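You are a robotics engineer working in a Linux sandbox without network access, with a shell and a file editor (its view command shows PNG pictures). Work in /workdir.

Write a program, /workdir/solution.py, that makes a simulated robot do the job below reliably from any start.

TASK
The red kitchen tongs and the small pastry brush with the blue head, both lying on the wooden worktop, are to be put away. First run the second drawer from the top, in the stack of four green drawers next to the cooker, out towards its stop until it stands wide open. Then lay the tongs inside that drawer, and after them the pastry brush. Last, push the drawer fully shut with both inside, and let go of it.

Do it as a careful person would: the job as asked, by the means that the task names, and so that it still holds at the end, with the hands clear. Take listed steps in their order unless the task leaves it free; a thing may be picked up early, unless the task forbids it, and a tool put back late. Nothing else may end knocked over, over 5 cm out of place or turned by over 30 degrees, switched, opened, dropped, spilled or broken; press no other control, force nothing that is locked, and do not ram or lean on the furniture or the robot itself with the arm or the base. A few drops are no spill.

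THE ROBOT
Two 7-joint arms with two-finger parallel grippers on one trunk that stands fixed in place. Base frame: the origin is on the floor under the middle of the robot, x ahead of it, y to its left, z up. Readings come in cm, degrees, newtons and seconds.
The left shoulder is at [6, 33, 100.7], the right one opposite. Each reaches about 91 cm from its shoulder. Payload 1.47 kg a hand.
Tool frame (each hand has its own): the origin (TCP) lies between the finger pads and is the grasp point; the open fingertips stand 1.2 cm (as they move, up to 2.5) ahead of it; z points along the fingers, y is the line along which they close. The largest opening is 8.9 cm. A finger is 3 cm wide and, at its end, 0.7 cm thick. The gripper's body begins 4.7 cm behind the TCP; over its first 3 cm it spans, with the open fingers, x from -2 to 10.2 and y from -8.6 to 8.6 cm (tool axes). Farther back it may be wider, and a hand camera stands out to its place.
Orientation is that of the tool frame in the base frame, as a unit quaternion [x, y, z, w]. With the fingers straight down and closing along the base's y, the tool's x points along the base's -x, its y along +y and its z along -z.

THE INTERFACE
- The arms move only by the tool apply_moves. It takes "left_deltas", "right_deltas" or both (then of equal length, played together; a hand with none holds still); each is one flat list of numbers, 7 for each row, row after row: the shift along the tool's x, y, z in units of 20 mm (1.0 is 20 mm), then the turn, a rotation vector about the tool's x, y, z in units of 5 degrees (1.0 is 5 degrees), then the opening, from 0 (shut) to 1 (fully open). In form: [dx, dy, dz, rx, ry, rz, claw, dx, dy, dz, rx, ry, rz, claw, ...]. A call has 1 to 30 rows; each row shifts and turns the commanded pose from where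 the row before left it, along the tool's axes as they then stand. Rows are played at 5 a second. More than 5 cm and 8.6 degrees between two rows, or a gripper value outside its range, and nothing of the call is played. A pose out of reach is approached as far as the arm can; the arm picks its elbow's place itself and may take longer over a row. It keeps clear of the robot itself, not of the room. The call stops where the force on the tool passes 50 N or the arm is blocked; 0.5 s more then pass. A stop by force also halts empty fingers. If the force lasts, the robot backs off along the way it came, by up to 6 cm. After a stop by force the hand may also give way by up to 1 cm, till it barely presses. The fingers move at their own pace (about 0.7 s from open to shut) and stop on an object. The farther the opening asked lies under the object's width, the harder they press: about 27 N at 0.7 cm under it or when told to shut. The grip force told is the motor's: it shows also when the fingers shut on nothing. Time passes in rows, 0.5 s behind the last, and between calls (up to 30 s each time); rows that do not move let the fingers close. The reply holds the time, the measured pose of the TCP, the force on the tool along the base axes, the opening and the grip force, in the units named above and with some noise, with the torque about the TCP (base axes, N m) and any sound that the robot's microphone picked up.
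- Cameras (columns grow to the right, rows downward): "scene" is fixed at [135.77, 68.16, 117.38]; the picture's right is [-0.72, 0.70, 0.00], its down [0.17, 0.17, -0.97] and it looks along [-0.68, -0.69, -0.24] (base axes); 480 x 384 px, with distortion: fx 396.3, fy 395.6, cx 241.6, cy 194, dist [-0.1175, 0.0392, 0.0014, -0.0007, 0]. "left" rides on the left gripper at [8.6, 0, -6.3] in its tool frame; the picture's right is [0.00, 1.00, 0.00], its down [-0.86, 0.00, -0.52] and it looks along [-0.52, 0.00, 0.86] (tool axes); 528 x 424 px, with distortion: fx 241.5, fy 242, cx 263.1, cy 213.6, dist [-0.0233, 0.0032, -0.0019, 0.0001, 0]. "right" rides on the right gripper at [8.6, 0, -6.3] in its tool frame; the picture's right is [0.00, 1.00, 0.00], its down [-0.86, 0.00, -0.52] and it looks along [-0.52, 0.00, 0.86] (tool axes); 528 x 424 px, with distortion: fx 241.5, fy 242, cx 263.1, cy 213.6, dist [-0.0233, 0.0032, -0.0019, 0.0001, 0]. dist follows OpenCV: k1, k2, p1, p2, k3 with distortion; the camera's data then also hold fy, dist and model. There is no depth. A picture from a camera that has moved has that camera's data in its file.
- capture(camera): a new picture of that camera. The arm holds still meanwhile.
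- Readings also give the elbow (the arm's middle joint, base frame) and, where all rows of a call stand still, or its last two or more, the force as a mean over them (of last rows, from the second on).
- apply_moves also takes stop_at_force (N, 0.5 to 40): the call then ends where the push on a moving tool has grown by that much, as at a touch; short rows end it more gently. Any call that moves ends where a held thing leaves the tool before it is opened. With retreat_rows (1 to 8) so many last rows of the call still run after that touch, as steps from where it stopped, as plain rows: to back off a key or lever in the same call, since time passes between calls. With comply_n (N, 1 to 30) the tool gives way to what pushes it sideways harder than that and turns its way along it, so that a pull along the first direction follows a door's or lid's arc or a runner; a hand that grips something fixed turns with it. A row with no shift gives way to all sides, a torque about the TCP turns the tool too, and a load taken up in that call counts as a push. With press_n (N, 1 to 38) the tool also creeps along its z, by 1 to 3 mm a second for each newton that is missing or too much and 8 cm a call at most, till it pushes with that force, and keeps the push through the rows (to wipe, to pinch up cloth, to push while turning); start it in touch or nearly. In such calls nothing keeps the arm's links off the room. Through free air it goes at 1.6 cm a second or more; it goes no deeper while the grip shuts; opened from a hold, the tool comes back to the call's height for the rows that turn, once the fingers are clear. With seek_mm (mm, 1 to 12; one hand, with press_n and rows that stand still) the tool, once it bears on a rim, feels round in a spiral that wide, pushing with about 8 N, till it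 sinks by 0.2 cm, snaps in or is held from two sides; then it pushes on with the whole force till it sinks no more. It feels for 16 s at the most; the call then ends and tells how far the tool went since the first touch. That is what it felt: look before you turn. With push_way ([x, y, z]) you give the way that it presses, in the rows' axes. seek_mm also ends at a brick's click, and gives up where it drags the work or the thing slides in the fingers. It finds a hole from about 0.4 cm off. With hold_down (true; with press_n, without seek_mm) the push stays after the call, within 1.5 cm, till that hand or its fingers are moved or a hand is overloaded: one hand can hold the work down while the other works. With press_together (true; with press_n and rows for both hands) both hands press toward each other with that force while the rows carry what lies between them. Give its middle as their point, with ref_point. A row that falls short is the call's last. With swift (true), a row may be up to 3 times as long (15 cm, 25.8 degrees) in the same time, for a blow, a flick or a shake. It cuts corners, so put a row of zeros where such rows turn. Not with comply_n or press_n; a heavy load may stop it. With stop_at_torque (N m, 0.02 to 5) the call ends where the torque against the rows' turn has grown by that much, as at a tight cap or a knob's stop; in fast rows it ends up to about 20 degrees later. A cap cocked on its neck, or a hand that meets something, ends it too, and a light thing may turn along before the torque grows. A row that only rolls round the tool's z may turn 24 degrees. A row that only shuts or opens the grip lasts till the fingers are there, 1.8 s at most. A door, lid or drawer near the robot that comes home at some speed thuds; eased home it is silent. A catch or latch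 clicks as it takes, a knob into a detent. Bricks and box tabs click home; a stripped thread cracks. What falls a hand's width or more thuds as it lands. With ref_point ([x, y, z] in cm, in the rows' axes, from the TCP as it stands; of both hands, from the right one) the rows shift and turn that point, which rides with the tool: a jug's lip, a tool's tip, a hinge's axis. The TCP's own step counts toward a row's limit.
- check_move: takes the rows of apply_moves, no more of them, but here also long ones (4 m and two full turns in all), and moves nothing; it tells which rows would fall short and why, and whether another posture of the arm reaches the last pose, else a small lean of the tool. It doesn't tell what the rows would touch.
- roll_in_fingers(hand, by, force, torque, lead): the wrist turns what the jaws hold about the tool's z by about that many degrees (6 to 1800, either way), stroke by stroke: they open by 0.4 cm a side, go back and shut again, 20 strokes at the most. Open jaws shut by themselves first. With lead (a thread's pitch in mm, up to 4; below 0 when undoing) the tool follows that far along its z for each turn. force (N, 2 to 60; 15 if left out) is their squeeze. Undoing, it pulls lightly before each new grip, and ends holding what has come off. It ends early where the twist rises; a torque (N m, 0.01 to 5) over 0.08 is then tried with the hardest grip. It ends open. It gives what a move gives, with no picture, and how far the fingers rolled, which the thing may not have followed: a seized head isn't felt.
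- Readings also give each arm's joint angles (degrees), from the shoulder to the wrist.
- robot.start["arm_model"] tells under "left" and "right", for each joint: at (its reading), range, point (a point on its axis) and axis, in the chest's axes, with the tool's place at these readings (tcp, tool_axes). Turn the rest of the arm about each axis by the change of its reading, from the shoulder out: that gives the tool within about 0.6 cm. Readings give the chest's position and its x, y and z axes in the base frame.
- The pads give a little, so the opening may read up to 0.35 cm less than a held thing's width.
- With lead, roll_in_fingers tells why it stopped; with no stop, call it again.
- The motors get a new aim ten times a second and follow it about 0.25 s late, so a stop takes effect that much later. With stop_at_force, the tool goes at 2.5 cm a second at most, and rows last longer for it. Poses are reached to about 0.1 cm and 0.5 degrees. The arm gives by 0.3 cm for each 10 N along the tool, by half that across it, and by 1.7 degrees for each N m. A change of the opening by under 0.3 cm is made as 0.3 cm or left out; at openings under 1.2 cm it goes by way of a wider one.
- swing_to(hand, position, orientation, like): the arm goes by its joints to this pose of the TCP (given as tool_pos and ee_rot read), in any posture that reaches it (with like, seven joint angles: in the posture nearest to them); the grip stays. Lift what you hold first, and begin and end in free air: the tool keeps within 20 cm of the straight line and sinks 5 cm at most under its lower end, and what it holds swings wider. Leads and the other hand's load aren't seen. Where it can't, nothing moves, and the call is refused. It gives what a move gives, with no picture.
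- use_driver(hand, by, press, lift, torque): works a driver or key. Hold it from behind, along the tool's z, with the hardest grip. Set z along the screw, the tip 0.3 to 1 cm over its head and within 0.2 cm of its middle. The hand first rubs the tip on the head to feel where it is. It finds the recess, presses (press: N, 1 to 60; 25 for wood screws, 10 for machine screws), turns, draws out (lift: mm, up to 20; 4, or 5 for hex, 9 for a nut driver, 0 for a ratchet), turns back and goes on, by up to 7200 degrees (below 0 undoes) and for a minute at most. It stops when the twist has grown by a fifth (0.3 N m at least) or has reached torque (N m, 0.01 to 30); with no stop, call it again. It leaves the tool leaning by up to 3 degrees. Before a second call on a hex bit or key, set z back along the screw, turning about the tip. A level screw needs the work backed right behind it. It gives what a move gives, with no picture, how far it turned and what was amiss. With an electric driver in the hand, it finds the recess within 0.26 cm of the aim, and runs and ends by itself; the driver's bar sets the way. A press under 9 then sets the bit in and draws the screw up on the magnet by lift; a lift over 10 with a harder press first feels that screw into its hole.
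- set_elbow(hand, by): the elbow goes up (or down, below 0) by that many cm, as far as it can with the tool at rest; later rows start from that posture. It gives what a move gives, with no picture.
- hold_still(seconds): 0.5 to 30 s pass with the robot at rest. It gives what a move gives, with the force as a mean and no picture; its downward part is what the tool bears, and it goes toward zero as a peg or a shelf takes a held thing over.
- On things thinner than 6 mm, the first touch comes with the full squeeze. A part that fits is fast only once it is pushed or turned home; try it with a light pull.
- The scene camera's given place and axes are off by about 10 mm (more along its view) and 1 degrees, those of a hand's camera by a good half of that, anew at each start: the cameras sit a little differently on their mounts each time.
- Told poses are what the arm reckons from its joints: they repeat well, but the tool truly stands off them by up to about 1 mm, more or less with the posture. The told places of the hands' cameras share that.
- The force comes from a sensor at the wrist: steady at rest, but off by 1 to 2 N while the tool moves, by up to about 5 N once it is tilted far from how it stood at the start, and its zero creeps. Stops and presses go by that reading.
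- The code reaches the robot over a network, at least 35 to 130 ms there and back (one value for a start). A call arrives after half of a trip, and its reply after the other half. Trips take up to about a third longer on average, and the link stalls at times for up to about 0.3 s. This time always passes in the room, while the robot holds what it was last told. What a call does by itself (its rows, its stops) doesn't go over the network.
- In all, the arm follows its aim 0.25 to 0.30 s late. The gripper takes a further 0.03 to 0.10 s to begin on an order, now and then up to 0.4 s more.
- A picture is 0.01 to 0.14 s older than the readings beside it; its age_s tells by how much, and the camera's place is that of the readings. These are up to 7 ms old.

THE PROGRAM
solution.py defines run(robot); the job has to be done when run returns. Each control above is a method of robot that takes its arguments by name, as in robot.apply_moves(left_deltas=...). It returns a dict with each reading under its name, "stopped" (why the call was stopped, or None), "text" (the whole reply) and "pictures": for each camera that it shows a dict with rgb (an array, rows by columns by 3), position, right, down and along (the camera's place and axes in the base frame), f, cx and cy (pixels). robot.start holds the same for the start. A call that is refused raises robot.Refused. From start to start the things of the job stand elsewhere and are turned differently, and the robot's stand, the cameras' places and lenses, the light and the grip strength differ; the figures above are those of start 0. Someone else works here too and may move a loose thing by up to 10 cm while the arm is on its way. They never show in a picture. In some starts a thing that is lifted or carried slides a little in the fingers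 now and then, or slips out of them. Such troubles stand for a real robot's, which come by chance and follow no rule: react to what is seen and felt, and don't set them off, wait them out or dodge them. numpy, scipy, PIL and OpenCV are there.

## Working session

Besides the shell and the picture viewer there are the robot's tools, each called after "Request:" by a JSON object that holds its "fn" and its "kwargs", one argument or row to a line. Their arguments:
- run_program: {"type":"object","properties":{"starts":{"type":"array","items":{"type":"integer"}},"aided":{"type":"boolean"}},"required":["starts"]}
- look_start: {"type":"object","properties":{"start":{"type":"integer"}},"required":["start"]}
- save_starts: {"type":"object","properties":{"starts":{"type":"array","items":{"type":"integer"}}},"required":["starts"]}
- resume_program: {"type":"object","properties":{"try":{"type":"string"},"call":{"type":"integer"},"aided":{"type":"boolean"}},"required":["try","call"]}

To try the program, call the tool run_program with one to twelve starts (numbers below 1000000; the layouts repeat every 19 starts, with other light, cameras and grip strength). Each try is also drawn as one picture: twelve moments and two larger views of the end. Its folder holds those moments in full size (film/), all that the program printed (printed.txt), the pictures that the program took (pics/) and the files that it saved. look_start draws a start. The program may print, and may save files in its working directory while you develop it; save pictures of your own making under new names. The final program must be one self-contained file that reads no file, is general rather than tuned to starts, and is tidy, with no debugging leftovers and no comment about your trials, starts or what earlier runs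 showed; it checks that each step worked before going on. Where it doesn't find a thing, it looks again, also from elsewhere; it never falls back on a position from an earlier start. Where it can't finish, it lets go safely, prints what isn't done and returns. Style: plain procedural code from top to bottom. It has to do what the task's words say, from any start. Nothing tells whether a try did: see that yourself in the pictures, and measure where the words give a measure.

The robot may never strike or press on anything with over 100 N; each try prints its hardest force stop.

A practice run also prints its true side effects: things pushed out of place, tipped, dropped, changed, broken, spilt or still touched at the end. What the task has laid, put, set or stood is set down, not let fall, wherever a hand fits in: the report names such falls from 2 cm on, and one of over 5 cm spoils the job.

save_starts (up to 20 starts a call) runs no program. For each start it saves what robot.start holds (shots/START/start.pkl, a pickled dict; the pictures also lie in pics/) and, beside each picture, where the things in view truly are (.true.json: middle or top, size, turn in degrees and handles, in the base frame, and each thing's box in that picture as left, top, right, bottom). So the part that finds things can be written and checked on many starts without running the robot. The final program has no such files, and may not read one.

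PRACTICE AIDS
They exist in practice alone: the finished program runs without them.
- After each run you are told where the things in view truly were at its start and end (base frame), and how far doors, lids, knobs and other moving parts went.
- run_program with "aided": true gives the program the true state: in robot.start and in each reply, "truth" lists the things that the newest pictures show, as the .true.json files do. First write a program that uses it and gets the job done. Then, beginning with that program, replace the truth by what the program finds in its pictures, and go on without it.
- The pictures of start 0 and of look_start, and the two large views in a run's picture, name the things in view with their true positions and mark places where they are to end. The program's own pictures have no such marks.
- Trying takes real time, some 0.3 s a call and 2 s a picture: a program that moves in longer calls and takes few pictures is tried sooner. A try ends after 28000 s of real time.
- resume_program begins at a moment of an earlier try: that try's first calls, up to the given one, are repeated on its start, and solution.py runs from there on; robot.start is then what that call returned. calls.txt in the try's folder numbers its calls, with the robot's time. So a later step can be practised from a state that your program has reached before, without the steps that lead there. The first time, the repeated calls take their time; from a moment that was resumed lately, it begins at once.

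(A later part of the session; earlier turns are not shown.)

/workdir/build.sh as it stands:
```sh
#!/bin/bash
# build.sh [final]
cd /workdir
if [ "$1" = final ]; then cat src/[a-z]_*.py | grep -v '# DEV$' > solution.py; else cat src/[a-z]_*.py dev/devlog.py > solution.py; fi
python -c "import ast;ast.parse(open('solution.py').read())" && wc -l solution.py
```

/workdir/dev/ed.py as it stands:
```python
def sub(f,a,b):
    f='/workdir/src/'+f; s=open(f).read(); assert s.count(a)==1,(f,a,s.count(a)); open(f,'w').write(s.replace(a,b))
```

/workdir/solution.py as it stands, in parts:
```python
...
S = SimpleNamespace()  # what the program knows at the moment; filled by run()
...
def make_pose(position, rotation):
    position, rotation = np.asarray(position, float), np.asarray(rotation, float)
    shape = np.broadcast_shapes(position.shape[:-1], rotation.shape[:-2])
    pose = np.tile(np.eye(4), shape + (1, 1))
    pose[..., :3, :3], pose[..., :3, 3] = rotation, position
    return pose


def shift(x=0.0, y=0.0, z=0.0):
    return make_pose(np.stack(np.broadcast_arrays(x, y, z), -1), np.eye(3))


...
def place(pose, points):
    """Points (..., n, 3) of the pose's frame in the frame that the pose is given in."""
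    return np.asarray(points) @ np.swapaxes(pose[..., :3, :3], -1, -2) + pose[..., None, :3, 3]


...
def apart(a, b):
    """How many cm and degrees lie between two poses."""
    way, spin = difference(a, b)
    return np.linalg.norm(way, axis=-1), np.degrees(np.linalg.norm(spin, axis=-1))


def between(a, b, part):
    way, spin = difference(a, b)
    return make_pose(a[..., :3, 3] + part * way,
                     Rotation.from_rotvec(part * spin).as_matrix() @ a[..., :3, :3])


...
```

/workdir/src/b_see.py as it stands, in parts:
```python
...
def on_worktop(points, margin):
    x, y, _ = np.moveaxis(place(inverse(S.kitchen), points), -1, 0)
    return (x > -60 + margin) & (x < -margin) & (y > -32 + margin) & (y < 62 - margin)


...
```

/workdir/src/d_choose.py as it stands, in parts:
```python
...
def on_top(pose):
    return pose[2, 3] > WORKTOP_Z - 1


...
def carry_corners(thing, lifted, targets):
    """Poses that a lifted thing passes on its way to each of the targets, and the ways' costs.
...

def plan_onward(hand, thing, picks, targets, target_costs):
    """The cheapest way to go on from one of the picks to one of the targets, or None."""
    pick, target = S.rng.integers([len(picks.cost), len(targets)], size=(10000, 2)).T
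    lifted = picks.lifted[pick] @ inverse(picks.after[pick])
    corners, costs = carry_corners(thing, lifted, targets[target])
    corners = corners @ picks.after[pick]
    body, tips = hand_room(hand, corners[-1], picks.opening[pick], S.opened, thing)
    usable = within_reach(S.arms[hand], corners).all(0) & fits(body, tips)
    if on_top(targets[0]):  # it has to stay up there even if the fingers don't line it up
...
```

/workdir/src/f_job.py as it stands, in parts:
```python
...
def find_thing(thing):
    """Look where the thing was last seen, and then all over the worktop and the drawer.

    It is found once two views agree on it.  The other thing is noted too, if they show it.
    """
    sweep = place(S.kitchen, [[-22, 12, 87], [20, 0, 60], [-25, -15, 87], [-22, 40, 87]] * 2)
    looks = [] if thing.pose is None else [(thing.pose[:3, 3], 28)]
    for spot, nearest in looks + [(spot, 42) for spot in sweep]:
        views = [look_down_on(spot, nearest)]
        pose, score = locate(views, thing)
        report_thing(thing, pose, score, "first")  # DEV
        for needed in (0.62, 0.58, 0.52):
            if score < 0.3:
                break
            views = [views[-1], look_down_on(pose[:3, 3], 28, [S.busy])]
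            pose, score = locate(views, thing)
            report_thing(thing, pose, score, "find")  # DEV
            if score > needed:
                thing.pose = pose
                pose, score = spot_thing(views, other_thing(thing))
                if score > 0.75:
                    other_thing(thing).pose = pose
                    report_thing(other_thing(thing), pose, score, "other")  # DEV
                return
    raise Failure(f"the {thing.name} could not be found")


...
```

View /workdir/v.jpg

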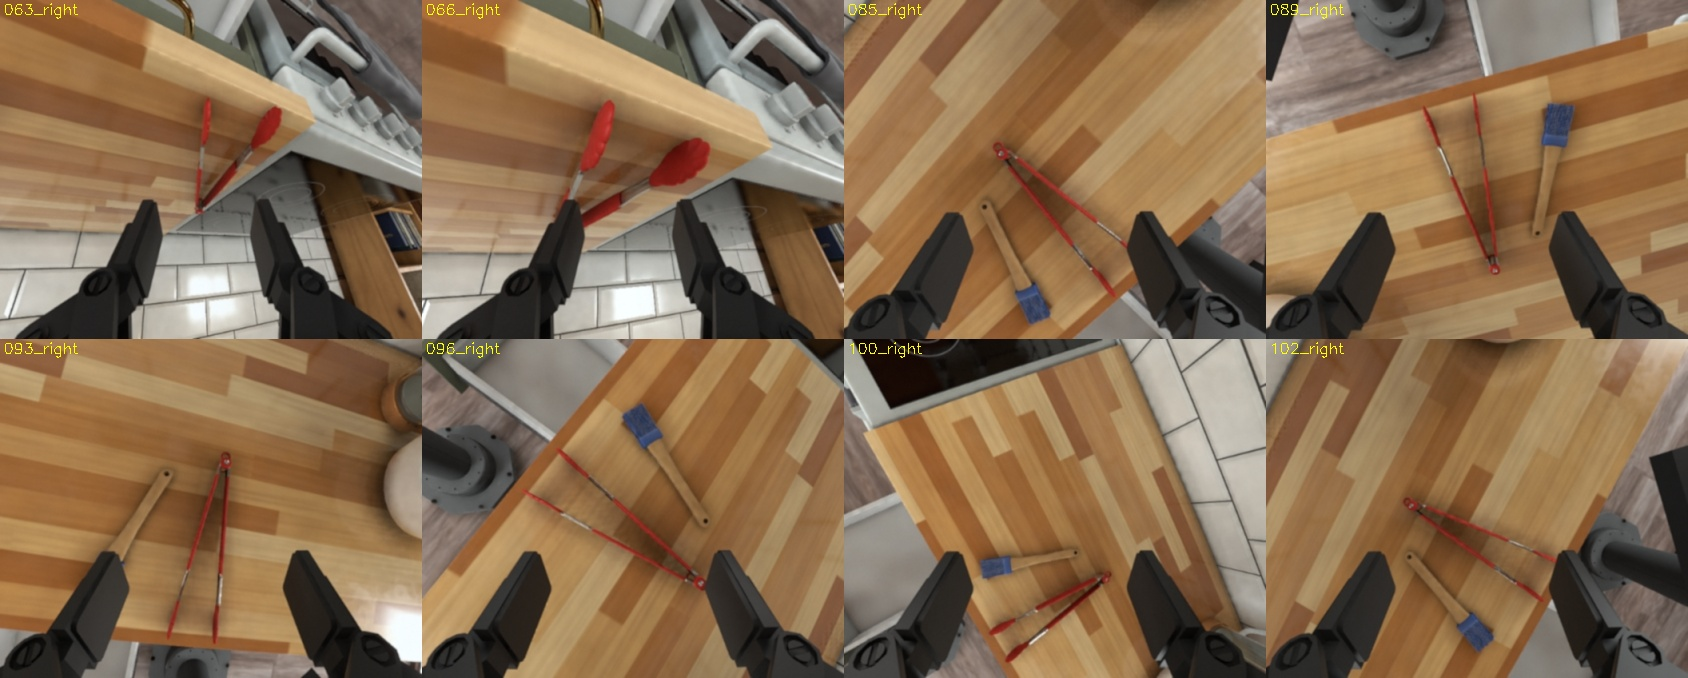

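```bash
cd /workdir && python - <<'E'
exec(open('/workdir/dev/ed.py').read())
sub('b_see.py','''    return (x > -60 + margin) & (x < -margin) & (y > -32 + margin) & (y < 62 - margin)
''','''    end = np.where(x > -18, 66, 52)  # the fruit bowl stands at the back
    return (x > -60 + margin) & (x < -margin) & (y > -32 + margin) & (y < end - margin)
''')
sub('f_job.py','(0.62, 0.58, 0.52)','(0.6, 0.52, 0.45)')
E
(seq 0 18 | OMP_NUM_THREADS=1 timeout 570 xargs -P2 -n1 python dev/t13.py 1)
```

```text
 1 || W7 D3 D3 || D6 D4 || D4 D3 || D3 D3 || D7 D3
 0 || W10 D3 D4 || W7 D4 D5 || D5 D3 || D8 D3 || W9 D3 D3
 3 || D4 D3 || D3 D3 || D3 D2 || D7 D3 || D5 D3
 2 || D5 D3 || D5 D5 || D3 W6 D2 || D3 D5 || D4 D7
 4 || D4 D4 || D6 D5 || D4 D6 || D3 D4 || D3 D4
 5 || D3 D3 || D4 D3 || D3 D2 || D3 D3 || D3 D3
 6 || W8 D3 D3 || W8 D3 D2 || D4 D2 || D4 D3 || D6 D3
 8 || D3 D2 || D3 D3 || D3 D3 || D3 D3 || D3 D4
 7 || D4 D7 || D4 D6 || D4 W4 D5 || D4 W4 D2 || D4 D8
 9 || D3 D3 || D5 D4 || D3 D3 || D3 D4 || D4 D4
10 || D5 D2 || W13 D3 D3 || W8 D3 D3 || D3 D3 || D4 D2
11 || D4 W7 D2 || D3 W12 D1 || D4 D5 || D3 NONE(p -22,28,-115 d97) || D4 D7
12 || D4 D4 || D3 D4 || D4 D3 || D3 D3 || D3 D3
13 || D7 D2 || D3 D2 || D5 D2 || D3 D2 || D4 D2
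14 || D7 D3 || D4 D3 || W8 D3 D4 || D7 D5 || D5 D3
15 || D5 W21 D3 || D5 W5 D4 || D4 D6 || D8 D7 || D5 W13 D3
16 || D3 D3 || D3 D3 || D7 D2 || D3 D3 || D4 D3
18 || D6 D3 || D3 D4 || D3 D3 || D4 D4 || D3 D4
17 || D6 D2 || D4 D2 || D4 D2 || W15 D3 D2 || D4 D2
```

```bash
cd /workdir && ./build.sh && cat dev/exp3.py >> solution.py
```

```text
1432 solution.py
```

Request:
{"fn": "run_program", "kwargs": {
  "starts": [4,3,6,10,11,17],
  "aided": true
}}

```text
start 4: the program ran to its end; ended at 377 s after 179 calls; force stops 0; side effects: pastry brush was dropped, not set down; tongs was dropped, not set down; picture: runs/022_start4/film.png
truly, at the start (base frame, cm): second left kitchen unit drawer middle [42.5, -78.2, 61.0], slid to 0.0 (shut 0.0, open 45.5); tongs middle [56.1, -91.8, 88.5], turned -69.0 degrees; pastry brush middle [14.7, -88.7, 87.6], turned -130.0 degrees; dishwasher program dial middle [8.7, -55.5, 75.1], turned to 0.0 degrees (shut 0.0, open 240.0); lemon middle [-18.4, -83.9, 94.7], turned 124.0 degrees
truly, at the end (base frame, cm): second left kitchen unit drawer middle [42.5, -78.2, 61.0], slid to 0.0 (shut 0.0, open 45.5); dishwasher program dial middle [8.7, -55.5, 75.1], turned to 0.0 degrees (shut 0.0, open 240.0)
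truly, parts that move: second left kitchen unit drawer slides from 0 (shut) to 455 (open) mm: 0 at the start, 0 to 455 on the way, 0 at the end; dishwasher program dial turns from 0 (shut) to 240 (open) degrees: 0 at the start, 0 to 0 on the way, 0 at the end; cooker front right knob turns from 180 (shut) to 0 (open) degrees: 180 at the start, 180 to 180 on the way, 180 at the end; cooker back right knob turns from 180 (shut) to 0 (open) degrees: 180 at the start, 180 to 180 on the way, 180 at the end; dishwasher power button slides from 0 (shut) to 2 (open) mm: -0 at the start, -0 to -0 on the way, -0 at the end; top left kitchen unit drawer slides from 0 (shut) to 455 (open) mm: 0 at the start, 0 to 0 on the way, 0 at the end; oven temperature knob turns from 0 (shut) to 260 (open) degrees: -0 at the start, -0 to -0 on the way, -0 at the end; third left kitchen unit drawer slides from 0 (shut) to 455 (open) mm: 0 at the start, 0 to 0 on the way, 0 at the end
TEST drop tongs [0.5 1.4 90.5] -90.0 -> [12.2  0.5 60.7] tilt 180
TEST drop pastry brush [2.2 0.0 90.5] 90.0 -> [ 2.4  1.6 59.8] tilt 0
The tongs and the pastry brush are in the drawer, and the drawer is shut.

start 3: the program ran to its end; ended at 417 s after 197 calls; force stops 0; side effects: tongs was dropped, not set down; pastry brush was dropped, not set down; picture: runs/022_start3/film.png
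truly, at the start (base frame, cm): second left kitchen unit drawer middle [85.4, -25.3, 61.0], slid to 0.0 (shut 0.0, open 45.5); tongs middle [79.0, -41.7, 88.5], turned 137.0 degrees; pastry brush middle [57.5, -45.0, 87.6], turned 140.0 degrees; dishwasher program dial middle [45.4, -33.1, 75.1], turned to 0.0 degrees (shut 0.0, open 240.0); dishwasher power button middle [53.1, -26.6, 74.5], slid to -0.0 (shut 0.0, open 0.2); dishwasher start button middle [28.3, -51.4, 74.5], slid to -0.0 (shut 0.0, open 0.2)
truly, at the end (base frame, cm): second left kitchen unit drawer middle [85.4, -25.3, 61.0], slid to 0.0 (shut 0.0, open 45.5); lemon middle [46.3, -72.4, 94.7], turned 169.0 degrees; clementine middle [43.6, -71.7, 89.8], turned 135.0 degrees; clementine middle [49.2, -72.7, 89.7], turned 136.0 degrees; fruit bowl middle [46.0, -75.7, 90.9], turned 135.0 degrees; dishwasher program dial middle [45.4, -33.1, 75.1], turned to 0.0 degrees (shut 0.0, open 240.0); pepper middle [46.2, -79.5, 91.2], turned 164.0 degrees; banana middle [53.0, -76.9, 94.2], turned 175.0 degrees
truly, parts that move: second left kitchen unit drawer slides from 0 (shut) to 455 (open) mm: 0 at the start, 0 to 455 on the way, 0 at the end; dishwasher program dial turns from 0 (shut) to 240 (open) degrees: 0 at the start, 0 to 0 on the way, 0 at the end; dishwasher power button slides from 0 (shut) to 2 (open) mm: -0 at the start, -0 to -0 on the way, -0 at the end; dishwasher start button slides from 0 (shut) to 2 (open) mm: -0 at the start, -0 to -0 on the way, -0 at the end; cooker front right knob turns from 180 (shut) to 0 (open) degrees: 180 at the start, 180 to 180 on the way, 180 at the end; cooker back right knob turns from 180 (shut) to 0 (open) degrees: 180 at the start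, 180 to 180 on the way, 180 at the end; top left kitchen unit drawer slides from 0 (shut) to 455 (open) mm: 0 at the start, 0 to 0 on the way, 0 at the end; oven temperature knob turns from 0 (shut) to 260 (open) degrees: -0 at the start, -0 to -0 on the way, -0 at the end
TEST drop tongs [3.8 -1.4 90.5] 90.0 -> [ 4.9 -3.3 64.3] tilt 16
TEST drop pastry brush [6.0 0.0 90.5] 90.0 -> [ 6.5  0.6 61.4] tilt 11
The tongs and the pastry brush are in the drawer, and the drawer is shut.

start 6: the program ran to its end; ended at 302 s after 171 calls; force stops 0; side effects: tongs on the floor; tongs was dropped, not set down; picture: runs/022_start6/film.png
truly, at the start (base frame, cm): second left kitchen unit drawer middle [81.8, -28.8, 61.0], slid to 0.0 (shut 0.0, open 45.5); tongs middle [90.2, -23.8, 88.5], turned 170.0 degrees; pastry brush middle [48.9, -35.8, 87.6], turned 17.0 degrees; dishwasher program dial middle [41.8, -36.6, 75.1], turned to 0.0 degrees (shut 0.0, open 240.0); dishwasher power button middle [49.6, -30.2, 74.5], slid to -0.0 (shut 0.0, open 0.2)
truly, at the end (base frame, cm): second left kitchen unit drawer middle [49.7, 3.4, 61.0], slid to 45.5 (shut 0.0, open 45.5); tongs middle [62.4, -0.4, 1.5], turned 62.0 degrees; second left kitchen unit drawer inside top [54.1, -1.1, 59.2], turned -135.0 degrees; pastry brush middle [48.9, -35.8, 87.6], turned 17.0 degrees; lemon middle [42.8, -75.9, 94.7], turned 169.0 degrees; dishwasher start button middle [24.8, -54.9, 74.5], slid to -0.0 (shut 0.0, open 0.2); dishwasher program dial middle [41.8, -36.6, 75.1], turned to 0.0 degrees (shut 0.0, open 240.0); clementine middle [45.7, -76.2, 89.7], turned 136.0 degrees; fruit bowl middle [42.4, -79.2, 90.9], turned 135.0 degrees; banana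 middle [49.5, -80.5, 94.2], turned 175.0 degrees; pepper middle [42.7, -83.0, 91.2], turned 164.0 degrees
truly, parts that move: second left kitchen unit drawer slides from 0 (shut) to 455 (open) mm: 0 at the start, 0 to 455 on the way, 455 at the end; dishwasher program dial turns from 0 (shut) to 240 (open) degrees: 0 at the start, 0 to 0 on the way, 0 at the end; dishwasher power button slides from 0 (shut) to 2 (open) mm: -0 at the start, -0 to -0 on the way, -0 at the end; dishwasher start button slides from 0 (shut) to 2 (open) mm: -0 at the start, -0 to -0 on the way, -0 at the end; cooker front right knob turns from 180 (shut) to 0 (open) degrees: 180 at the start, 180 to 180 on the way, 180 at the end; top left kitchen unit drawer slides from 0 (shut) to 455 (open) mm: 0 at the start, 0 to 0 on the way, 0 at the end; cooker back right knob turns from 180 (shut) to 0 (open) degrees: 180 at the start, 180 to 180 on the way, 180 at the end; oven temperature knob turns from 0 (shut) to 260 (open) degrees: -0 at the start, -0 to -0 on the way, -0 at the end
TEST drop tongs [6.4 -1.6 90.5] 87.7 -> [ 9.9 -6.4  1.5] tilt 0
Could not lay the tongs in it: the tongs could not be found.
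Could not lay the tongs in it: the tongs could not be found.
Could not lay the tongs in it: the tongs could not be found.
Not done: lay the tongs in it, lay the pastry brush in it, push the drawer shut

start 10: the program ran to its end; ended at 264 s after 156 calls; force stops 0; side effects: tongs on the floor; tongs was dropped, not set down; picture: runs/022_start10/film.png
truly, at the start (base frame, cm): second left kitchen unit drawer middle [88.9, -28.8, 61.0], slid to 0.0 (shut 0.0, open 45.5); tongs middle [82.9, -22.7, 88.5], turned -55.0 degrees; pastry brush middle [69.2, -48.1, 87.6], turned 142.0 degrees; dishwasher program dial middle [48.9, -36.6, 75.1], turned to 0.0 degrees (shut 0.0, open 240.0); dishwasher power button middle [56.6, -30.2, 74.5], slid to -0.0 (shut 0.0, open 0.2); dishwasher start button middle [31.9, -54.9, 74.5], slid to -0.0 (shut 0.0, open 0.2)
truly, at the end (base frame, cm): second left kitchen unit drawer middle [56.7, 3.4, 61.0], slid to 45.5 (shut 0.0, open 45.5); tongs middle [-16.6, -55.3, 1.5], turned 15.0 degrees; second left kitchen unit drawer inside top [61.2, -1.1, 59.2], turned -135.0 degrees; pastry brush middle [69.2, -48.1, 87.6], turned 142.0 degrees; lemon middle [49.9, -75.9, 94.7], turned 169.0 degrees; clementine middle [47.1, -75.2, 89.8], turned 135.0 degrees; dishwasher program dial middle [48.9, -36.6, 75.1], turned to 0.0 degrees (shut 0.0, open 240.0); fruit bowl middle [49.5, -79.2, 90.9], turned 135.0 degrees
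truly, parts that move: second left kitchen unit drawer slides from 0 (shut) to 455 (open) mm: 0 at the start, 0 to 455 on the way, 455 at the end; dishwasher program dial turns from 0 (shut) to 240 (open) degrees: 0 at the start, 0 to 0 on the way, 0 at the end; dishwasher power button slides from 0 (shut) to 2 (open) mm: -0 at the start, -0 to -0 on the way, -0 at the end; dishwasher start button slides from 0 (shut) to 2 (open) mm: -0 at the start, -0 to -0 on the way, -0 at the end; cooker front right knob turns from 180 (shut) to 0 (open) degrees: 180 at the start, 180 to 180 on the way, 180 at the end; cooker back right knob turns from 180 (shut) to 0 (open) degrees: 180 at the start, 180 to 180 on the way, 180 at the end; top left kitchen unit drawer slides from 0 (shut) to 455 (open) mm: 0 at the start, 0 to 0 on the way, 0 at the end; third left kitchen unit drawer slides from 0 (shut) to 455 (open) mm: 0 at the start, 0 to 0 on the way, 0 at the end
TEST drop tongs [4.9 1.3 90.5] -90.0 -> [31.7 93.4  1.5] tilt 180
Could not lay the tongs in it: the tongs could not be found.
Could not lay the tongs in it: the tongs could not be found.
Could not lay the tongs in it: the tongs could not be found.
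Not done: lay the tongs in it, lay the pastry brush in it, push the drawer shut

start 11: the program ran to its end; ended at 380 s after 184 calls; force stops 0; side effects: pastry brush was dropped, not set down; tongs was dropped, not set down; picture: runs/022_start11/film.png
truly, at the start (base frame, cm): second left kitchen unit drawer middle [81.8, 28.8, 61.0], slid to 0.0 (shut 0.0, open 45.5); tongs middle [76.0, 34.9, 88.5], turned 115.0 degrees; pastry brush middle [91.1, 12.2, 87.6], turned 127.0 degrees; hood visor middle [53.5, 67.0, 137.3], slid to 11.5 (shut 0.0, open 11.5); oven function knob middle [24.9, 51.4, 78.7], turned to -0.0 degrees (shut 0.0, open 90.0); cooker back left knob middle [18.6, 57.8, 78.7], turned to 180.0 degrees (shut 180.0, open 0.0); hood fan switch middle [52.2, 48.7, 137.1], slid to 0.0 (shut 0.0, open 3.6); oven temperature knob middle [31.3, 45.0, 78.7], turned to -0.0 degrees (shut 0.0, open 260.0); cooker back right knob middle [37.7, 38.7, 78.7], turned to 180.0 degrees (shut 180.0, open 0.0)
truly, at the end (base frame, cm): second left kitchen unit drawer middle [81.8, 28.8, 61.0], slid to 0.0 (shut 0.0, open 45.5); tongs middle [86.9, 25.3, 60.7], turned 57.0 degrees; pastry brush middle [81.8, 35.9, 59.8], turned 40.0 degrees; hood fan switch middle [52.2, 48.7, 137.1], slid to 0.0 (shut 0.0, open 3.6); cooker back left knob middle [18.6, 57.8, 78.7], turned to 180.0 degrees (shut 180.0, open 0.0); cooker front right knob middle [43.3, 33.0, 78.7], turned to 180.0 degrees (shut 180.0, open 0.0); hood visor middle [53.5, 67.0, 137.3], slid to 11.5 (shut 0.0, open 11.5)
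truly, parts that move: second left kitchen unit drawer slides from 0 (shut) to 455 (open) mm: 0 at the start, 0 to 455 on the way, 0 at the end; hood visor slides from 0 (shut) to 115 (open) mm: 115 at the start, 115 to 115 on the way, 115 at the end; oven function knob turns from 0 (shut) to 90 (open) degrees: -0 at the start, -0 to -0 on the way, -0 at the end; cooker back left knob turns from 180 (shut) to 0 (open) degrees: 180 at the start, 180 to 180 on the way, 180 at the end; hood fan switch slides from 0 (shut) to 36 (open) mm: 0 at the start, 0 to 0 on the way, 0 at the end; oven temperature knob turns from 0 (shut) to 260 (open) degrees: -0 at the start, -0 to -0 on the way, -0 at the end; cooker back right knob turns from 180 (shut) to 0 (open) degrees: 180 at the start, 180 to 180 on the way, 180 at the end; cooker front right knob turns from 180 (shut) to 0 (open) degrees: 180 at the start, 180 to 180 on the way, 180 at the end
TEST drop tongs [3.8 1.3 90.5] -90.0 -> [ 4.3  1.1 60.7] tilt 0
TEST drop pastry brush [1.0 -0.0 90.5] -25.9 -> [ 6.4 -2.9 59.8] tilt 0
The tongs and the pastry brush are in the drawer, and the drawer is shut.

start 17: the program ran to its end; ended at 420 s after 182 calls; force stops 0; side effects: pastry brush was dropped, not set down; tongs was dropped, not set down; picture: runs/022_start17/film.png
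truly, at the start (base frame, cm): second left kitchen unit drawer middle [88.9, -28.8, 61.0], slid to 0.0 (shut 0.0, open 45.5); tongs middle [84.2, -20.3, 88.5], turned 140.0 degrees; pastry brush middle [60.5, -34.6, 87.6], turned -179.0 degrees
truly, at the end (base frame, cm): second left kitchen unit drawer middle [88.9, -28.8, 61.0], slid to 0.0 (shut 0.0, open 45.5); dishwasher start button middle [31.9, -54.9, 74.5], slid to -0.0 (shut 0.0, open 0.2); lemon middle [49.9, -75.9, 94.7], turned 169.0 degrees; clementine middle [47.1, -75.2, 89.8], turned 135.0 degrees; dishwasher program dial middle [48.9, -36.6, 75.1], turned to 0.0 degrees (shut 0.0, open 240.0); clementine middle [52.8, -76.2, 89.7], turned 136.0 degrees; fruit bowl middle [49.5, -79.2, 90.9], turned 135.0 degrees
truly, parts that move: second left kitchen unit drawer slides from 0 (shut) to 455 (open) mm: 0 at the start, 0 to 455 on the way, 0 at the end; dishwasher start button slides from 0 (shut) to 2 (open) mm: -0 at the start, -0 to -0 on the way, -0 at the end; dishwasher program dial turns from 0 (shut) to 240 (open) degrees: 0 at the start, 0 to 0 on the way, 0 at the end; dishwasher power button slides from 0 (shut) to 2 (open) mm: -0 at the start, -0 to -0 on the way, -0 at the end; cooker front right knob turns from 180 (shut) to 0 (open) degrees: 180 at the start, 180 to 180 on the way, 180 at the end; cooker back right knob turns from 180 (shut) to 0 (open) degrees: 180 at the start, 180 to 180 on the way, 180 at the end; top left kitchen unit drawer slides from 0 (shut) to 455 (open) mm: 0 at the start, 0 to 0 on the way, -0 at the end; third left kitchen unit drawer slides from 0 (shut) to 455 (open) mm: 0 at the start, 0 to 0 on the way, 0 at the end
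TEST drop tongs [1.6 1.3 90.5] -90.0 -> [ 9.2 -2.9 60.7] tilt 0
TEST drop pastry brush [2.7 0.0 90.5] 90.0 -> [ 2.6  2.3 61.4] tilt 10
The tongs and the pastry brush are in the drawer, and the drawer is shut.
```

```bash
cd /workdir && diff src_v1/d_choose.py src/d_choose.py; grep -h "TEST drop" runs/020_*/printed.txt
```

```text
25c25,26
<     facing = -(poses[:, :3, :3] @ ray) @ (S.kitchen[:3, :3] @ side) / np.linalg.norm(side)
---
>     sights = poses[:, :3, :3] @ ray
>     facing = -sights @ (S.kitchen[:3, :3] @ side) / np.linalg.norm(side)
29c30,32
<         alike = [np.clip(1 - apart(poses, earlier)[1] / 55, 0, 1) for earlier in S.looks[hand][-4:]]
---
>         alike = [1 - apart(poses, earlier)[1] / 55 for earlier in S.looks[hand][-4:]]
>         alike += [1 - np.linalg.norm(sights - last[:3, :3] @ ray, axis=1) / 0.42
>                   for last in S.looks[hand][-1:]]
141,142c144,149
< def carry_corners(lifted, targets):
<     """Poses that a lifted thing passes on its way: low over the worktop, then over the drawer."""
---
> def carry_corners(thing, lifted, targets):
>     """Poses that a lifted thing passes on its way to each of the targets, and the ways' costs.
> 
>     It leaves the worktop over the drawer's middle, and best side-on: a thing that
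>     falls with one end still over the worktop would tumble.
>     """
145,149c152,160
<     gate = between(lifted, over, 0.6)
<     if over[0, 2, 3] > targets[0, 2, 3] + 20:
<         along = np.clip((inverse(S.kitchen) @ lifted[0])[1, 3], -8, 8)
<         gate[:, :3, 3] = place(S.kitchen, [[-5, along, over[0, 2, 3]]])
<     return np.array([lifted, gate, over, shift(z=3) @ targets, targets])
---
>     gates, costs = [between(lifted, over, part) for part in (0.4, 0.6)], 0.0
>     if on_top(lifted[0]) and not on_top(targets[0]):
>         headings = np.where(S.rng.random(len(over)) < 0.3, heading_of(inverse(S.kitchen) @ gates[1]),
>                             S.rng.choice([-90, 90], len(over)))
>         centred = shift(-thing.outline[:, 0].mean())
>         gates = [S.kitchen @ flat_pose(out, 0, over[0, 2, 3], headings) @ centred for out in (-5, 6)]
>         costs = 2 * abs(np.cos(np.radians(headings)))
>     corners = np.array([lifted, *gates, over, shift(z=3) @ targets, targets])
>     return corners, costs + sum(apart(a, b)[1] for a, b in zip(corners, corners[1:4])) / 150
156c167,168
<     corners = carry_corners(lifted, targets[target]) @ picks.after[pick]
---
>     corners, costs = carry_corners(thing, lifted, targets[target])
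>     corners = corners @ picks.after[pick]
158c170
<     usable = within_reach(S.arms[hand], corners).all(0) & (body > 0.8) & (tips > 0.6)
---
>     usable = within_reach(S.arms[hand], corners).all(0) & fits(body, tips)
161c173
<     costs = picks.cost[pick] + target_costs[target] + apart(lifted, targets[target])[1] / 150
---
>     costs += picks.cost[pick] + target_costs[target]
168c180
<     routes = make_routes(corners[:, chosen], [9, 6, 6, 1])
---
>     routes = make_routes(corners[:, chosen], [9, 2, 6, 6, 1])
193a206
>         order = order[fits(*hand_room(hand, grasps[order], grips.opening[order], S.opened, thing))]
203c216
<             if found and (len(found) == 3 or found[-1].cost < 4):
---
>             if found and (len(found) == 3 or found[-1].cost < 4.5):
215c228
<     if direct and direct.cost < 7:
---
>     if direct and direct.cost < 8:
217c230,231
<     nearer = on_top(thing.pose) and plan_carry(thing, *worktop_places(thing), weak=True)
---
>     handier = worktop_places(thing) if on_top(thing.pose) else drawer_places(thing)
>     nearer = plan_carry(thing, *handier, weak=True)
TEST drop tongs [5.1 2.3 90.5] 15.1 -> [ 7.2 -9.2 65. ] tilt 161
TEST drop pastry brush [3.0 3.4 90.5] -20.5 -> [ 9.1  2.6 60.7] tilt 90
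TEST drop tongs [0.5 5.3 90.5] 155.8 -> [ 3.2 12.  65.9] tilt 23
TEST drop tongs [2.3 -4.4 90.5] 31.3 -> [12.2  6.7 64.4] tilt 16
TEST drop pastry brush [-7.7 -6.1 90.6] 74.1 -> [-7.9 -6.  87.6] tilt 0
TEST drop tongs [-28.1 -6.4 90.6] -162.3 -> [-30.1  -8.3  88.5] tilt 0
TEST drop pastry brush [4.0 7.8 90.5] 178.1 -> [ 2.   9.3 59.7] tilt 179
TEST drop tongs [2.2 -2.9 90.5] -147.3 -> [23.3  7.3 60.7] tilt 0
TEST drop pastry brush [3.5 2.5 90.5] -12.6 -> [16.   1.2 62.6] tilt 76
TEST drop tongs [3.1 -6.8 90.5] -169.8 -> [20.5 -5.  60.7] tilt 0
TEST drop pastry brush [2.6 6.9 90.5] 166.0 -> [11.2  9.4 59.8] tilt 0
TEST drop tongs [2.9 -6.3 90.5] -5.3 -> [ 2.8 14.7  1.5] tilt 0
TEST drop tongs [5.6 5.9 90.5] 163.6 -> [12.3 10.5 60. ] tilt 90
TEST drop pastry brush [7.2 4.6 90.5] -156.4 -> [12.2  2.1 59.8] tilt 0
```

```bash
cd /workdir && python - <<'E'
exec(open('/workdir/dev/ed.py').read())
s=open('src/d_choose.py').read()
i=s.index('def carry_corners('); j=s.index('def plan_onward(')
s=s[:i]+'''def carry_corners(lifted, targets):
    """Poses that a lifted thing passes on its way to each of the targets.

    It is turned while it is still low over the worktop, and crosses the edge
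    over the drawer's middle, where it would land inside if it slipped.
    """
    over = targets.copy()
    over[:, 2, 3] = lifted[:, 2, 3]
    gate = between(lifted, over, 0.6)
    if on_top(lifted[0]) and not on_top(targets[0]):
        gate = make_pose(place(S.kitchen, [[-5, 0, over[0, 2, 3]]]), over[:, :3, :3])
    return np.array([lifted, gate, over, shift(z=3) @ targets, targets])


'''+s[j:]
open('src/d_choose.py','w').write(s)
sub('d_choose.py','''    corners, costs = carry_corners(thing, lifted, targets[target])
    corners = corners @ picks.after[pick]
''','''    corners = carry_corners(lifted, targets[target]) @ picks.after[pick]
''')
sub('d_choose.py','''    costs += picks.cost[pick] + target_costs[target]
''','''    costs = picks.cost[pick] + target_costs[target] + apart(lifted, targets[target])[1] / 150
''')
sub('d_choose.py','[9, 2, 6, 6, 1]','[12, 4, 6, 1]')
sub('d_choose.py','found[-1].cost < 4.5','found[-1].cost < 4')
sub('d_choose.py','direct.cost < 8','direct.cost < 7')
E
(seq 0 18 | OMP_NUM_THREADS=1 timeout 570 xargs -P2 -n1 python dev/t13.py 1); ./build.sh && cat dev/exp3.py >> solution.py
```

```text
 1 || W8 D2 D2 || D4 D2 || D2 D2 || D2 D2 || D5 D2
 0 || W10 D3 D3 || W7 D3 D5 || D4 D2 || D6 D3 || W8 D3 D2
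 2 || D5 D3 || D4 D3 || D3 D6 || D3 D5 || D4 D4
 3 || D3 D2 || D2 D1 || D2 D2 || D5 D1 || D4 D2
 4 || D3 D4 || D4 D5 || D2 D4 || D2 D3 || D3 D4
 5 || D2 D2 || D4 D2 || D3 D2 || D2 D2 || D3 D2
 6 || W8 D2 D2 || W8 D2 D2 || D3 D2 || D3 D2 || D5 D3
 7 || D3 D4 || D3 D6 || D3 D5 || D3 D6 || D3 D7
 8 || D2 D2 || D2 D3 || D3 D3 || D2 D3 || D2 D2
 9 || D2 D2 || D4 D3 || D2 D3 || D2 D2 || D3 D2
10 || D4 D1 || W13 D3 D1 || W7 D3 D1 || D2 D2 || D2 D2
11 || D3 W7 D2 || D3 W11 D2 || D4 D4 || D2 NONE(p -22,28,-115 d97) || D4 D6
12 || D3 D3 || D3 D2 || D3 D2 || D3 D2 || D3 D2
13 || D6 D2 || D3 D2 || D4 D2 || D3 D2 || D4 D2
14 || D5 D2 || D3 D1 || W8 D2 D3 || D5 D4 || D4 D2
15 || D5 W21 D3 || D4 W5 D2 || D3 D4 || D7 W4 D4 || D5 W14 D3
16 || D3 D2 || D2 D1 || D5 D1 || D3 D3 || D3 D1
18 || D5 D3 || D2 D2 || D3 D3 || D4 D3 || D2 D3
17 || D5 D2 || D2 D2 || D3 D2 || W16 D2 D2 || D3 D2
1426 solution.py
```

Request:
{"fn": "run_program", "kwargs": {
  "starts": [6,10,7,1,13,0],
  "aided": true
}}

```text
start 6: the program ran to its end; ended at 433 s after 200 calls; force stops 0; side effects: pastry brush tipped; pastry brush was dropped, not set down; tongs was dropped, not set down; picture: runs/023_start6/film.png
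truly, at the start (base frame, cm): second left kitchen unit drawer middle [81.8, -28.8, 61.0], slid to 0.0 (shut 0.0, open 45.5); tongs middle [90.2, -23.8, 88.5], turned 170.0 degrees; pastry brush middle [48.9, -35.8, 87.6], turned 17.0 degrees; dishwasher program dial middle [41.8, -36.6, 75.1], turned to 0.0 degrees (shut 0.0, open 240.0); dishwasher power button middle [49.6, -30.2, 74.5], slid to -0.0 (shut 0.0, open 0.2)
truly, at the end (base frame, cm): second left kitchen unit drawer middle [81.8, -28.8, 61.0], slid to 0.0 (shut 0.0, open 45.5); lemon middle [42.8, -75.9, 94.7], turned 169.0 degrees; dishwasher start button middle [24.8, -54.9, 74.5], slid to -0.0 (shut 0.0, open 0.2); dishwasher program dial middle [41.8, -36.6, 75.1], turned to 0.0 degrees (shut 0.0, open 240.0); clementine middle [45.7, -76.2, 89.7], turned 136.0 degrees; fruit bowl middle [42.4, -79.2, 90.9], turned 135.0 degrees; banana middle [49.5, -80.5, 94.2], turned 175.0 degrees; pepper middle [42.7, -83.0, 91.2], turned 164.0 degrees
truly, parts that move: second left kitchen unit drawer slides from 0 (shut) to 455 (open) mm: 0 at the start, 0 to 455 on the way, 0 at the end; dishwasher program dial turns from 0 (shut) to 240 (open) degrees: 0 at the start, 0 to 0 on the way, 0 at the end; dishwasher power button slides from 0 (shut) to 2 (open) mm: -0 at the start, -0 to -0 on the way, -0 at the end; dishwasher start button slides from 0 (shut) to 2 (open) mm: -0 at the start, -0 to -0 on the way, -0 at the end; cooker front right knob turns from 180 (shut) to 0 (open) degrees: 180 at the start, 180 to 180 on the way, 180 at the end; top left kitchen unit drawer slides from 0 (shut) to 455 (open) mm: 0 at the start, 0 to 0 on the way, -0 at the end; cooker back right knob turns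 from 180 (shut) to 0 (open) degrees: 180 at the start, 180 to 180 on the way, 180 at the end; oven temperature knob turns from 0 (shut) to 260 (open) degrees: -0 at the start, -0 to -0 on the way, -0 at the end
TEST drop tongs [7.2 -2.5 90.5] 7.4 -> [  4.1 -12.7  66.1] tilt 23
TEST drop pastry brush [4.6 -2.6 90.5] 165.8 -> [ 3.5 -8.  59.7] tilt 179
The tongs and the pastry brush are in the drawer, and the drawer is shut.

start 10: the program ran to its end; ended at 341 s after 161 calls; force stops 0; side effects: pastry brush tipped; pastry brush was dropped, not set down; tongs was dropped, not set down; picture: runs/023_start10/film.png
truly, at the start (base frame, cm): second left kitchen unit drawer middle [88.9, -28.8, 61.0], slid to 0.0 (shut 0.0, open 45.5); tongs middle [82.9, -22.7, 88.5], turned -55.0 degrees; pastry brush middle [69.2, -48.1, 87.6], turned 142.0 degrees; dishwasher program dial middle [48.9, -36.6, 75.1], turned to 0.0 degrees (shut 0.0, open 240.0); dishwasher power button middle [56.6, -30.2, 74.5], slid to -0.0 (shut 0.0, open 0.2); dishwasher start button middle [31.9, -54.9, 74.5], slid to -0.0 (shut 0.0, open 0.2)
truly, at the end (base frame, cm): second left kitchen unit drawer middle [88.9, -28.8, 61.0], slid to 0.0 (shut 0.0, open 45.5); lemon middle [49.9, -75.9, 94.7], turned 169.0 degrees; clementine middle [47.1, -75.2, 89.8], turned 135.0 degrees; dishwasher program dial middle [48.9, -36.6, 75.1], turned to 0.0 degrees (shut 0.0, open 240.0); fruit bowl middle [49.5, -79.2, 90.9], turned 135.0 degrees
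truly, parts that move: second left kitchen unit drawer slides from 0 (shut) to 455 (open) mm: 0 at the start, 0 to 455 on the way, 0 at the end; dishwasher program dial turns from 0 (shut) to 240 (open) degrees: 0 at the start, 0 to 0 on the way, 0 at the end; dishwasher power button slides from 0 (shut) to 2 (open) mm: -0 at the start, -0 to -0 on the way, -0 at the end; dishwasher start button slides from 0 (shut) to 2 (open) mm: -0 at the start, -0 to -0 on the way, -0 at the end; cooker front right knob turns from 180 (shut) to 0 (open) degrees: 180 at the start, 180 to 180 on the way, 180 at the end; cooker back right knob turns from 180 (shut) to 0 (open) degrees: 180 at the start, 180 to 180 on the way, 180 at the end; top left kitchen unit drawer slides from 0 (shut) to 455 (open) mm: 0 at the start, 0 to 0 on the way, 0 at the end; third left kitchen unit drawer slides from 0 (shut) to 455 (open) mm: 0 at the start, 0 to 0 on the way, 0 at the end
TEST drop tongs [5.2 -2.3 90.5] 172.9 -> [16.9 -1.3 60.7] tilt 180
TEST drop pastry brush [1.8 -1.8 90.5] 12.3 -> [ 4.6 -0.8 59.7] tilt 179
The tongs and the pastry brush are in the drawer, and the drawer is shut.

start 7: the program ran to its end; ended at 436 s after 186 calls; force stops 0; side effects: pastry brush was dropped, not set down; picture: runs/023_start7/film.png
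truly, at the start (base frame, cm): second left kitchen unit drawer middle [88.9, 21.7, 61.0], slid to 0.0 (shut 0.0, open 45.5); tongs middle [66.2, 26.4, 88.5], turned -135.0 degrees; pastry brush middle [76.4, 21.9, 87.6], turned 56.0 degrees; cooker front right knob middle [50.4, 25.9, 78.7], turned to 180.0 degrees (shut 180.0, open 0.0); cooker back right knob middle [44.7, 31.6, 78.7], turned to 180.0 degrees (shut 180.0, open 0.0); oven temperature knob middle [38.4, 38.0, 78.7], turned to -0.0 degrees (shut 0.0, open 260.0); hood fan switch middle [59.3, 41.6, 137.1], slid to 0.0 (shut 0.0, open 3.6)
truly, at the end (base frame, cm): second left kitchen unit drawer middle [88.9, 21.7, 61.0], slid to 0.0 (shut 0.0, open 45.5); tongs middle [84.1, 27.8, 60.7], turned -133.0 degrees; pastry brush middle [104.2, 33.1, 59.8], turned -148.0 degrees; oven function knob middle [32.0, 44.3, 78.7], turned to -0.0 degrees (shut 0.0, open 90.0); cooker back left knob middle [25.6, 50.7, 78.7], turned to 180.0 degrees (shut 180.0, open 0.0); oven temperature knob middle [38.4, 38.0, 78.7], turned to -0.0 degrees (shut 0.0, open 260.0); cooker front left knob middle [20.0, 56.3, 78.7], turned to 180.0 degrees (shut 180.0, open 0.0); cooker back right knob middle [44.7, 31.6, 78.7], turned to 180.0 degrees (shut 180.0, open 0.0); hood fan switch middle [59.3, 41.6, 137.1], slid to 0.0 (shut 0.0, open 3.6); cooker front right knob middle [50.4, 25.9, 78.7], turned to 180.0 degrees (shut 180.0, open 0.0); hood visor middle [60.6, 59.9, 137.3], slid to 11.5 (shut 0.0, open 11.5)
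truly, parts that move: second left kitchen unit drawer slides from 0 (shut) to 455 (open) mm: 0 at the start, 0 to 455 on the way, 0 at the end; cooker front right knob turns from 180 (shut) to 0 (open) degrees: 180 at the start, 180 to 180 on the way, 180 at the end; cooker back right knob turns from 180 (shut) to 0 (open) degrees: 180 at the start, 180 to 180 on the way, 180 at the end; oven temperature knob turns from 0 (shut) to 260 (open) degrees: -0 at the start, -0 to -0 on the way, -0 at the end; hood fan switch slides from 0 (shut) to 36 (open) mm: 0 at the start, 0 to 0 on the way, 0 at the end; oven function knob turns from 0 (shut) to 90 (open) degrees: -0 at the start, -0 to -0 on the way, -0 at the end; cooker back left knob turns from 180 (shut) to 0 (open) degrees: 180 at the start, 180 to 180 on the way, 180 at the end; hood visor slides from 0 (shut) to 115 (open) mm: 115 at the start, 115 to 115 on the way, 115 at the end
TEST drop tongs [5.8 1.2 90.3] -43.0 -> [ 7.   9.2 65. ] tilt 19
TEST drop pastry brush [4.3 1.0 90.5] 161.3 -> [ 2.6  3.  59.8] tilt 0
The tongs and the pastry brush are in the drawer, and the drawer is shut.

start 1: the program ran to its end; ended at 425 s after 216 calls; force stops 0; side effects: pastry brush tipped; pastry brush was dropped, not set down; tongs was dropped, not set down; picture: runs/023_start1/film.png
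truly, at the start (base frame, cm): second left kitchen unit drawer middle [85.4, -25.3, 61.0], slid to 0.0 (shut 0.0, open 45.5); tongs middle [81.6, -11.3, 88.5], turned -75.0 degrees; pastry brush middle [62.8, -33.8, 87.6], turned 35.0 degrees
truly, at the end (base frame, cm): second left kitchen unit drawer middle [85.4, -25.3, 61.0], slid to 0.0 (shut 0.0, open 45.5); lemon middle [46.3, -72.4, 94.7], turned 169.0 degrees; clementine middle [43.6, -71.7, 89.8], turned 135.0 degrees; clementine middle [49.2, -72.7, 89.7], turned 136.0 degrees; fruit bowl middle [46.0, -75.7, 90.9], turned 135.0 degrees; dishwasher program dial middle [45.4, -33.1, 75.1], turned to 0.0 degrees (shut 0.0, open 240.0); pepper middle [46.2, -79.5, 91.2], turned 164.0 degrees; banana middle [53.0, -76.9, 94.2], turned 175.0 degrees
truly, parts that move: second left kitchen unit drawer slides from 0 (shut) to 455 (open) mm: 0 at the start, 0 to 455 on the way, 0 at the end; dishwasher program dial turns from 0 (shut) to 240 (open) degrees: 0 at the start, 0 to 0 on the way, 0 at the end; dishwasher power button slides from 0 (shut) to 2 (open) mm: -0 at the start, -0 to -0 on the way, -0 at the end; dishwasher start button slides from 0 (shut) to 2 (open) mm: -0 at the start, -0 to -0 on the way, -0 at the end; cooker front right knob turns from 180 (shut) to 0 (open) degrees: 180 at the start, 180 to 180 on the way, 180 at the end; cooker back right knob turns from 180 (shut) to 0 (open) degrees: 180 at the start, 180 to 180 on the way, 180 at the end; top left kitchen unit drawer slides from 0 (shut) to 455 (open) mm: 0 at the start, 0 to 0 on the way, -0 at the end; oven temperature knob turns from 0 (shut) to 260 (open) degrees: -0 at the start, -0 to -0 on the way, -0 at the end
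TEST drop tongs [5.8 -1.9 90.5] 166.6 -> [13.5  0.5 60.7] tilt 0
TEST drop pastry brush [4.2 2.2 90.5] -0.7 -> [19.6  7.3 59.7] tilt 179
The pastry brush slipped out of the fingers; looking where it lies.
The tongs and the pastry brush are in the drawer, and the drawer is shut.

start 13: the program ran to its end; ended at 514 s after 244 calls; force stops 0; side effects: pastry brush was dropped, not set down; tongs was dropped, not set down; picture: runs/023_start13/film.png
truly, at the start (base frame, cm): second left kitchen unit drawer middle [81.8, 28.8, 61.0], slid to 0.0 (shut 0.0, open 45.5); tongs middle [82.4, 41.3, 88.5], turned -46.0 degrees; pastry brush middle [61.2, 20.6, 87.6], turned -48.0 degrees; cooker front right knob middle [43.3, 33.0, 78.7], turned to 180.0 degrees (shut 180.0, open 0.0); cooker back right knob middle [37.7, 38.7, 78.7], turned to 180.0 degrees (shut 180.0, open 0.0); oven temperature knob middle [31.3, 45.0, 78.7], turned to -0.0 degrees (shut 0.0, open 260.0)
truly, at the end (base frame, cm): second left kitchen unit drawer middle [81.8, 28.8, 61.0], slid to 0.0 (shut 0.0, open 45.5); tongs middle [79.4, 35.1, 60.7], turned -148.0 degrees; pastry brush middle [98.1, 33.8, 59.8], turned -149.0 degrees; cooker back right knob middle [37.7, 38.7, 78.7], turned to 180.0 degrees (shut 180.0, open 0.0); oven function knob middle [24.9, 51.4, 78.7], turned to -0.0 degrees (shut 0.0, open 90.0); cooker front right knob middle [43.3, 33.0, 78.7], turned to 180.0 degrees (shut 180.0, open 0.0); cooker back left knob middle [18.6, 57.8, 78.7], turned to 180.0 degrees (shut 180.0, open 0.0); hood visor middle [53.5, 67.0, 137.3], slid to 11.5 (shut 0.0, open 11.5); cooker front left knob middle [12.9, 63.4, 78.7], turned to 180.0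 degrees (shut 180.0, open 0.0)
truly, parts that move: second left kitchen unit drawer slides from 0 (shut) to 455 (open) mm: 0 at the start, 0 to 455 on the way, 0 at the end; cooker front right knob turns from 180 (shut) to 0 (open) degrees: 180 at the start, 180 to 180 on the way, 180 at the end; cooker back right knob turns from 180 (shut) to 0 (open) degrees: 180 at the start, 180 to 180 on the way, 180 at the end; oven temperature knob turns from 0 (shut) to 260 (open) degrees: -0 at the start, -0 to -0 on the way, -0 at the end; oven function knob turns from 0 (shut) to 90 (open) degrees: -0 at the start, -0 to -0 on the way, -0 at the end; cooker back left knob turns from 180 (shut) to 0 (open) degrees: 180 at the start, 180 to 180 on the way, 180 at the end; hood visor slides from 0 (shut) to 115 (open) mm: 115 at the start, 115 to 115 on the way, 115 at the end; cooker front left knob turns from 180 (shut) to 0 (open) degrees: 180 at the start, 180 to 180 on the way, 180 at the end
TEST drop tongs [2.0 -1.2 90.5] 169.5 -> [20.2 -8.  60.7] tilt 180
TEST drop pastry brush [4.8 2.5 90.5] -172.9 -> [-2.1  1.6 87.5] tilt 0
The pastry brush slipped out of the fingers; looking where it lies.
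The way was blocked; laying the pastry brush back.
The tongs and the pastry brush are in the drawer, and the drawer is shut.

start 0: the program ran to its end; ended at 496 s after 227 calls; force stops 0; side effects: pastry brush tipped; pastry brush was dropped, not set down; tongs was dropped, not set down; picture: runs/023_start0/film.png
truly, at the start (base frame, cm): second left kitchen unit drawer middle [88.9, -28.8, 61.0], slid to 0.0 (shut 0.0, open 45.5); tongs middle [91.4, -11.6, 88.5], turned 151.0 degrees; pastry brush middle [73.1, -33.1, 87.6], turned 114.0 degrees
truly, at the end (base frame, cm): second left kitchen unit drawer middle [88.9, -28.8, 61.0], slid to 0.0 (shut 0.0, open 45.5); dishwasher start button middle [31.9, -54.9, 74.5], slid to -0.0 (shut 0.0, open 0.2); lemon middle [49.9, -75.9, 94.7], turned 169.0 degrees; clementine middle [47.1, -75.2, 89.8], turned 135.0 degrees; dishwasher program dial middle [48.9, -36.6, 75.1], turned to 0.0 degrees (shut 0.0, open 240.0); clementine middle [52.8, -76.2, 89.7], turned 136.0 degrees; fruit bowl middle [49.5, -79.2, 90.9], turned 135.0 degrees
truly, parts that move: second left kitchen unit drawer slides from 0 (shut) to 455 (open) mm: 0 at the start, 0 to 455 on the way, 0 at the end; dishwasher start button slides from 0 (shut) to 2 (open) mm: -0 at the start, -0 to -0 on the way, -0 at the end; dishwasher program dial turns from 0 (shut) to 240 (open) degrees: 0 at the start, 0 to 0 on the way, 0 at the end; dishwasher power button slides from 0 (shut) to 2 (open) mm: -0 at the start, -0 to -0 on the way, -0 at the end; cooker front right knob turns from 180 (shut) to 0 (open) degrees: 180 at the start, 180 to 180 on the way, 180 at the end; cooker back right knob turns from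 180 (shut) to 0 (open) degrees: 180 at the start, 180 to 180 on the way, 180 at the end; top left kitchen unit drawer slides from 0 (shut) to 455 (open) mm: 0 at the start, 0 to 0 on the way, 0 at the end; third left kitchen unit drawer slides from 0 (shut) to 455 (open) mm: 0 at the start, 0 to 0 on the way, 0 at the end
TEST drop tongs [6.8 -2.7 90.5] 4.5 -> [11.  -4.  62.9] tilt 90
TEST drop pastry brush [0.4 0.6 90.5] 67.8 -> [20.   4.9 59.7] tilt 179
The tongs and the pastry brush are in the drawer, and the drawer is shut.
```

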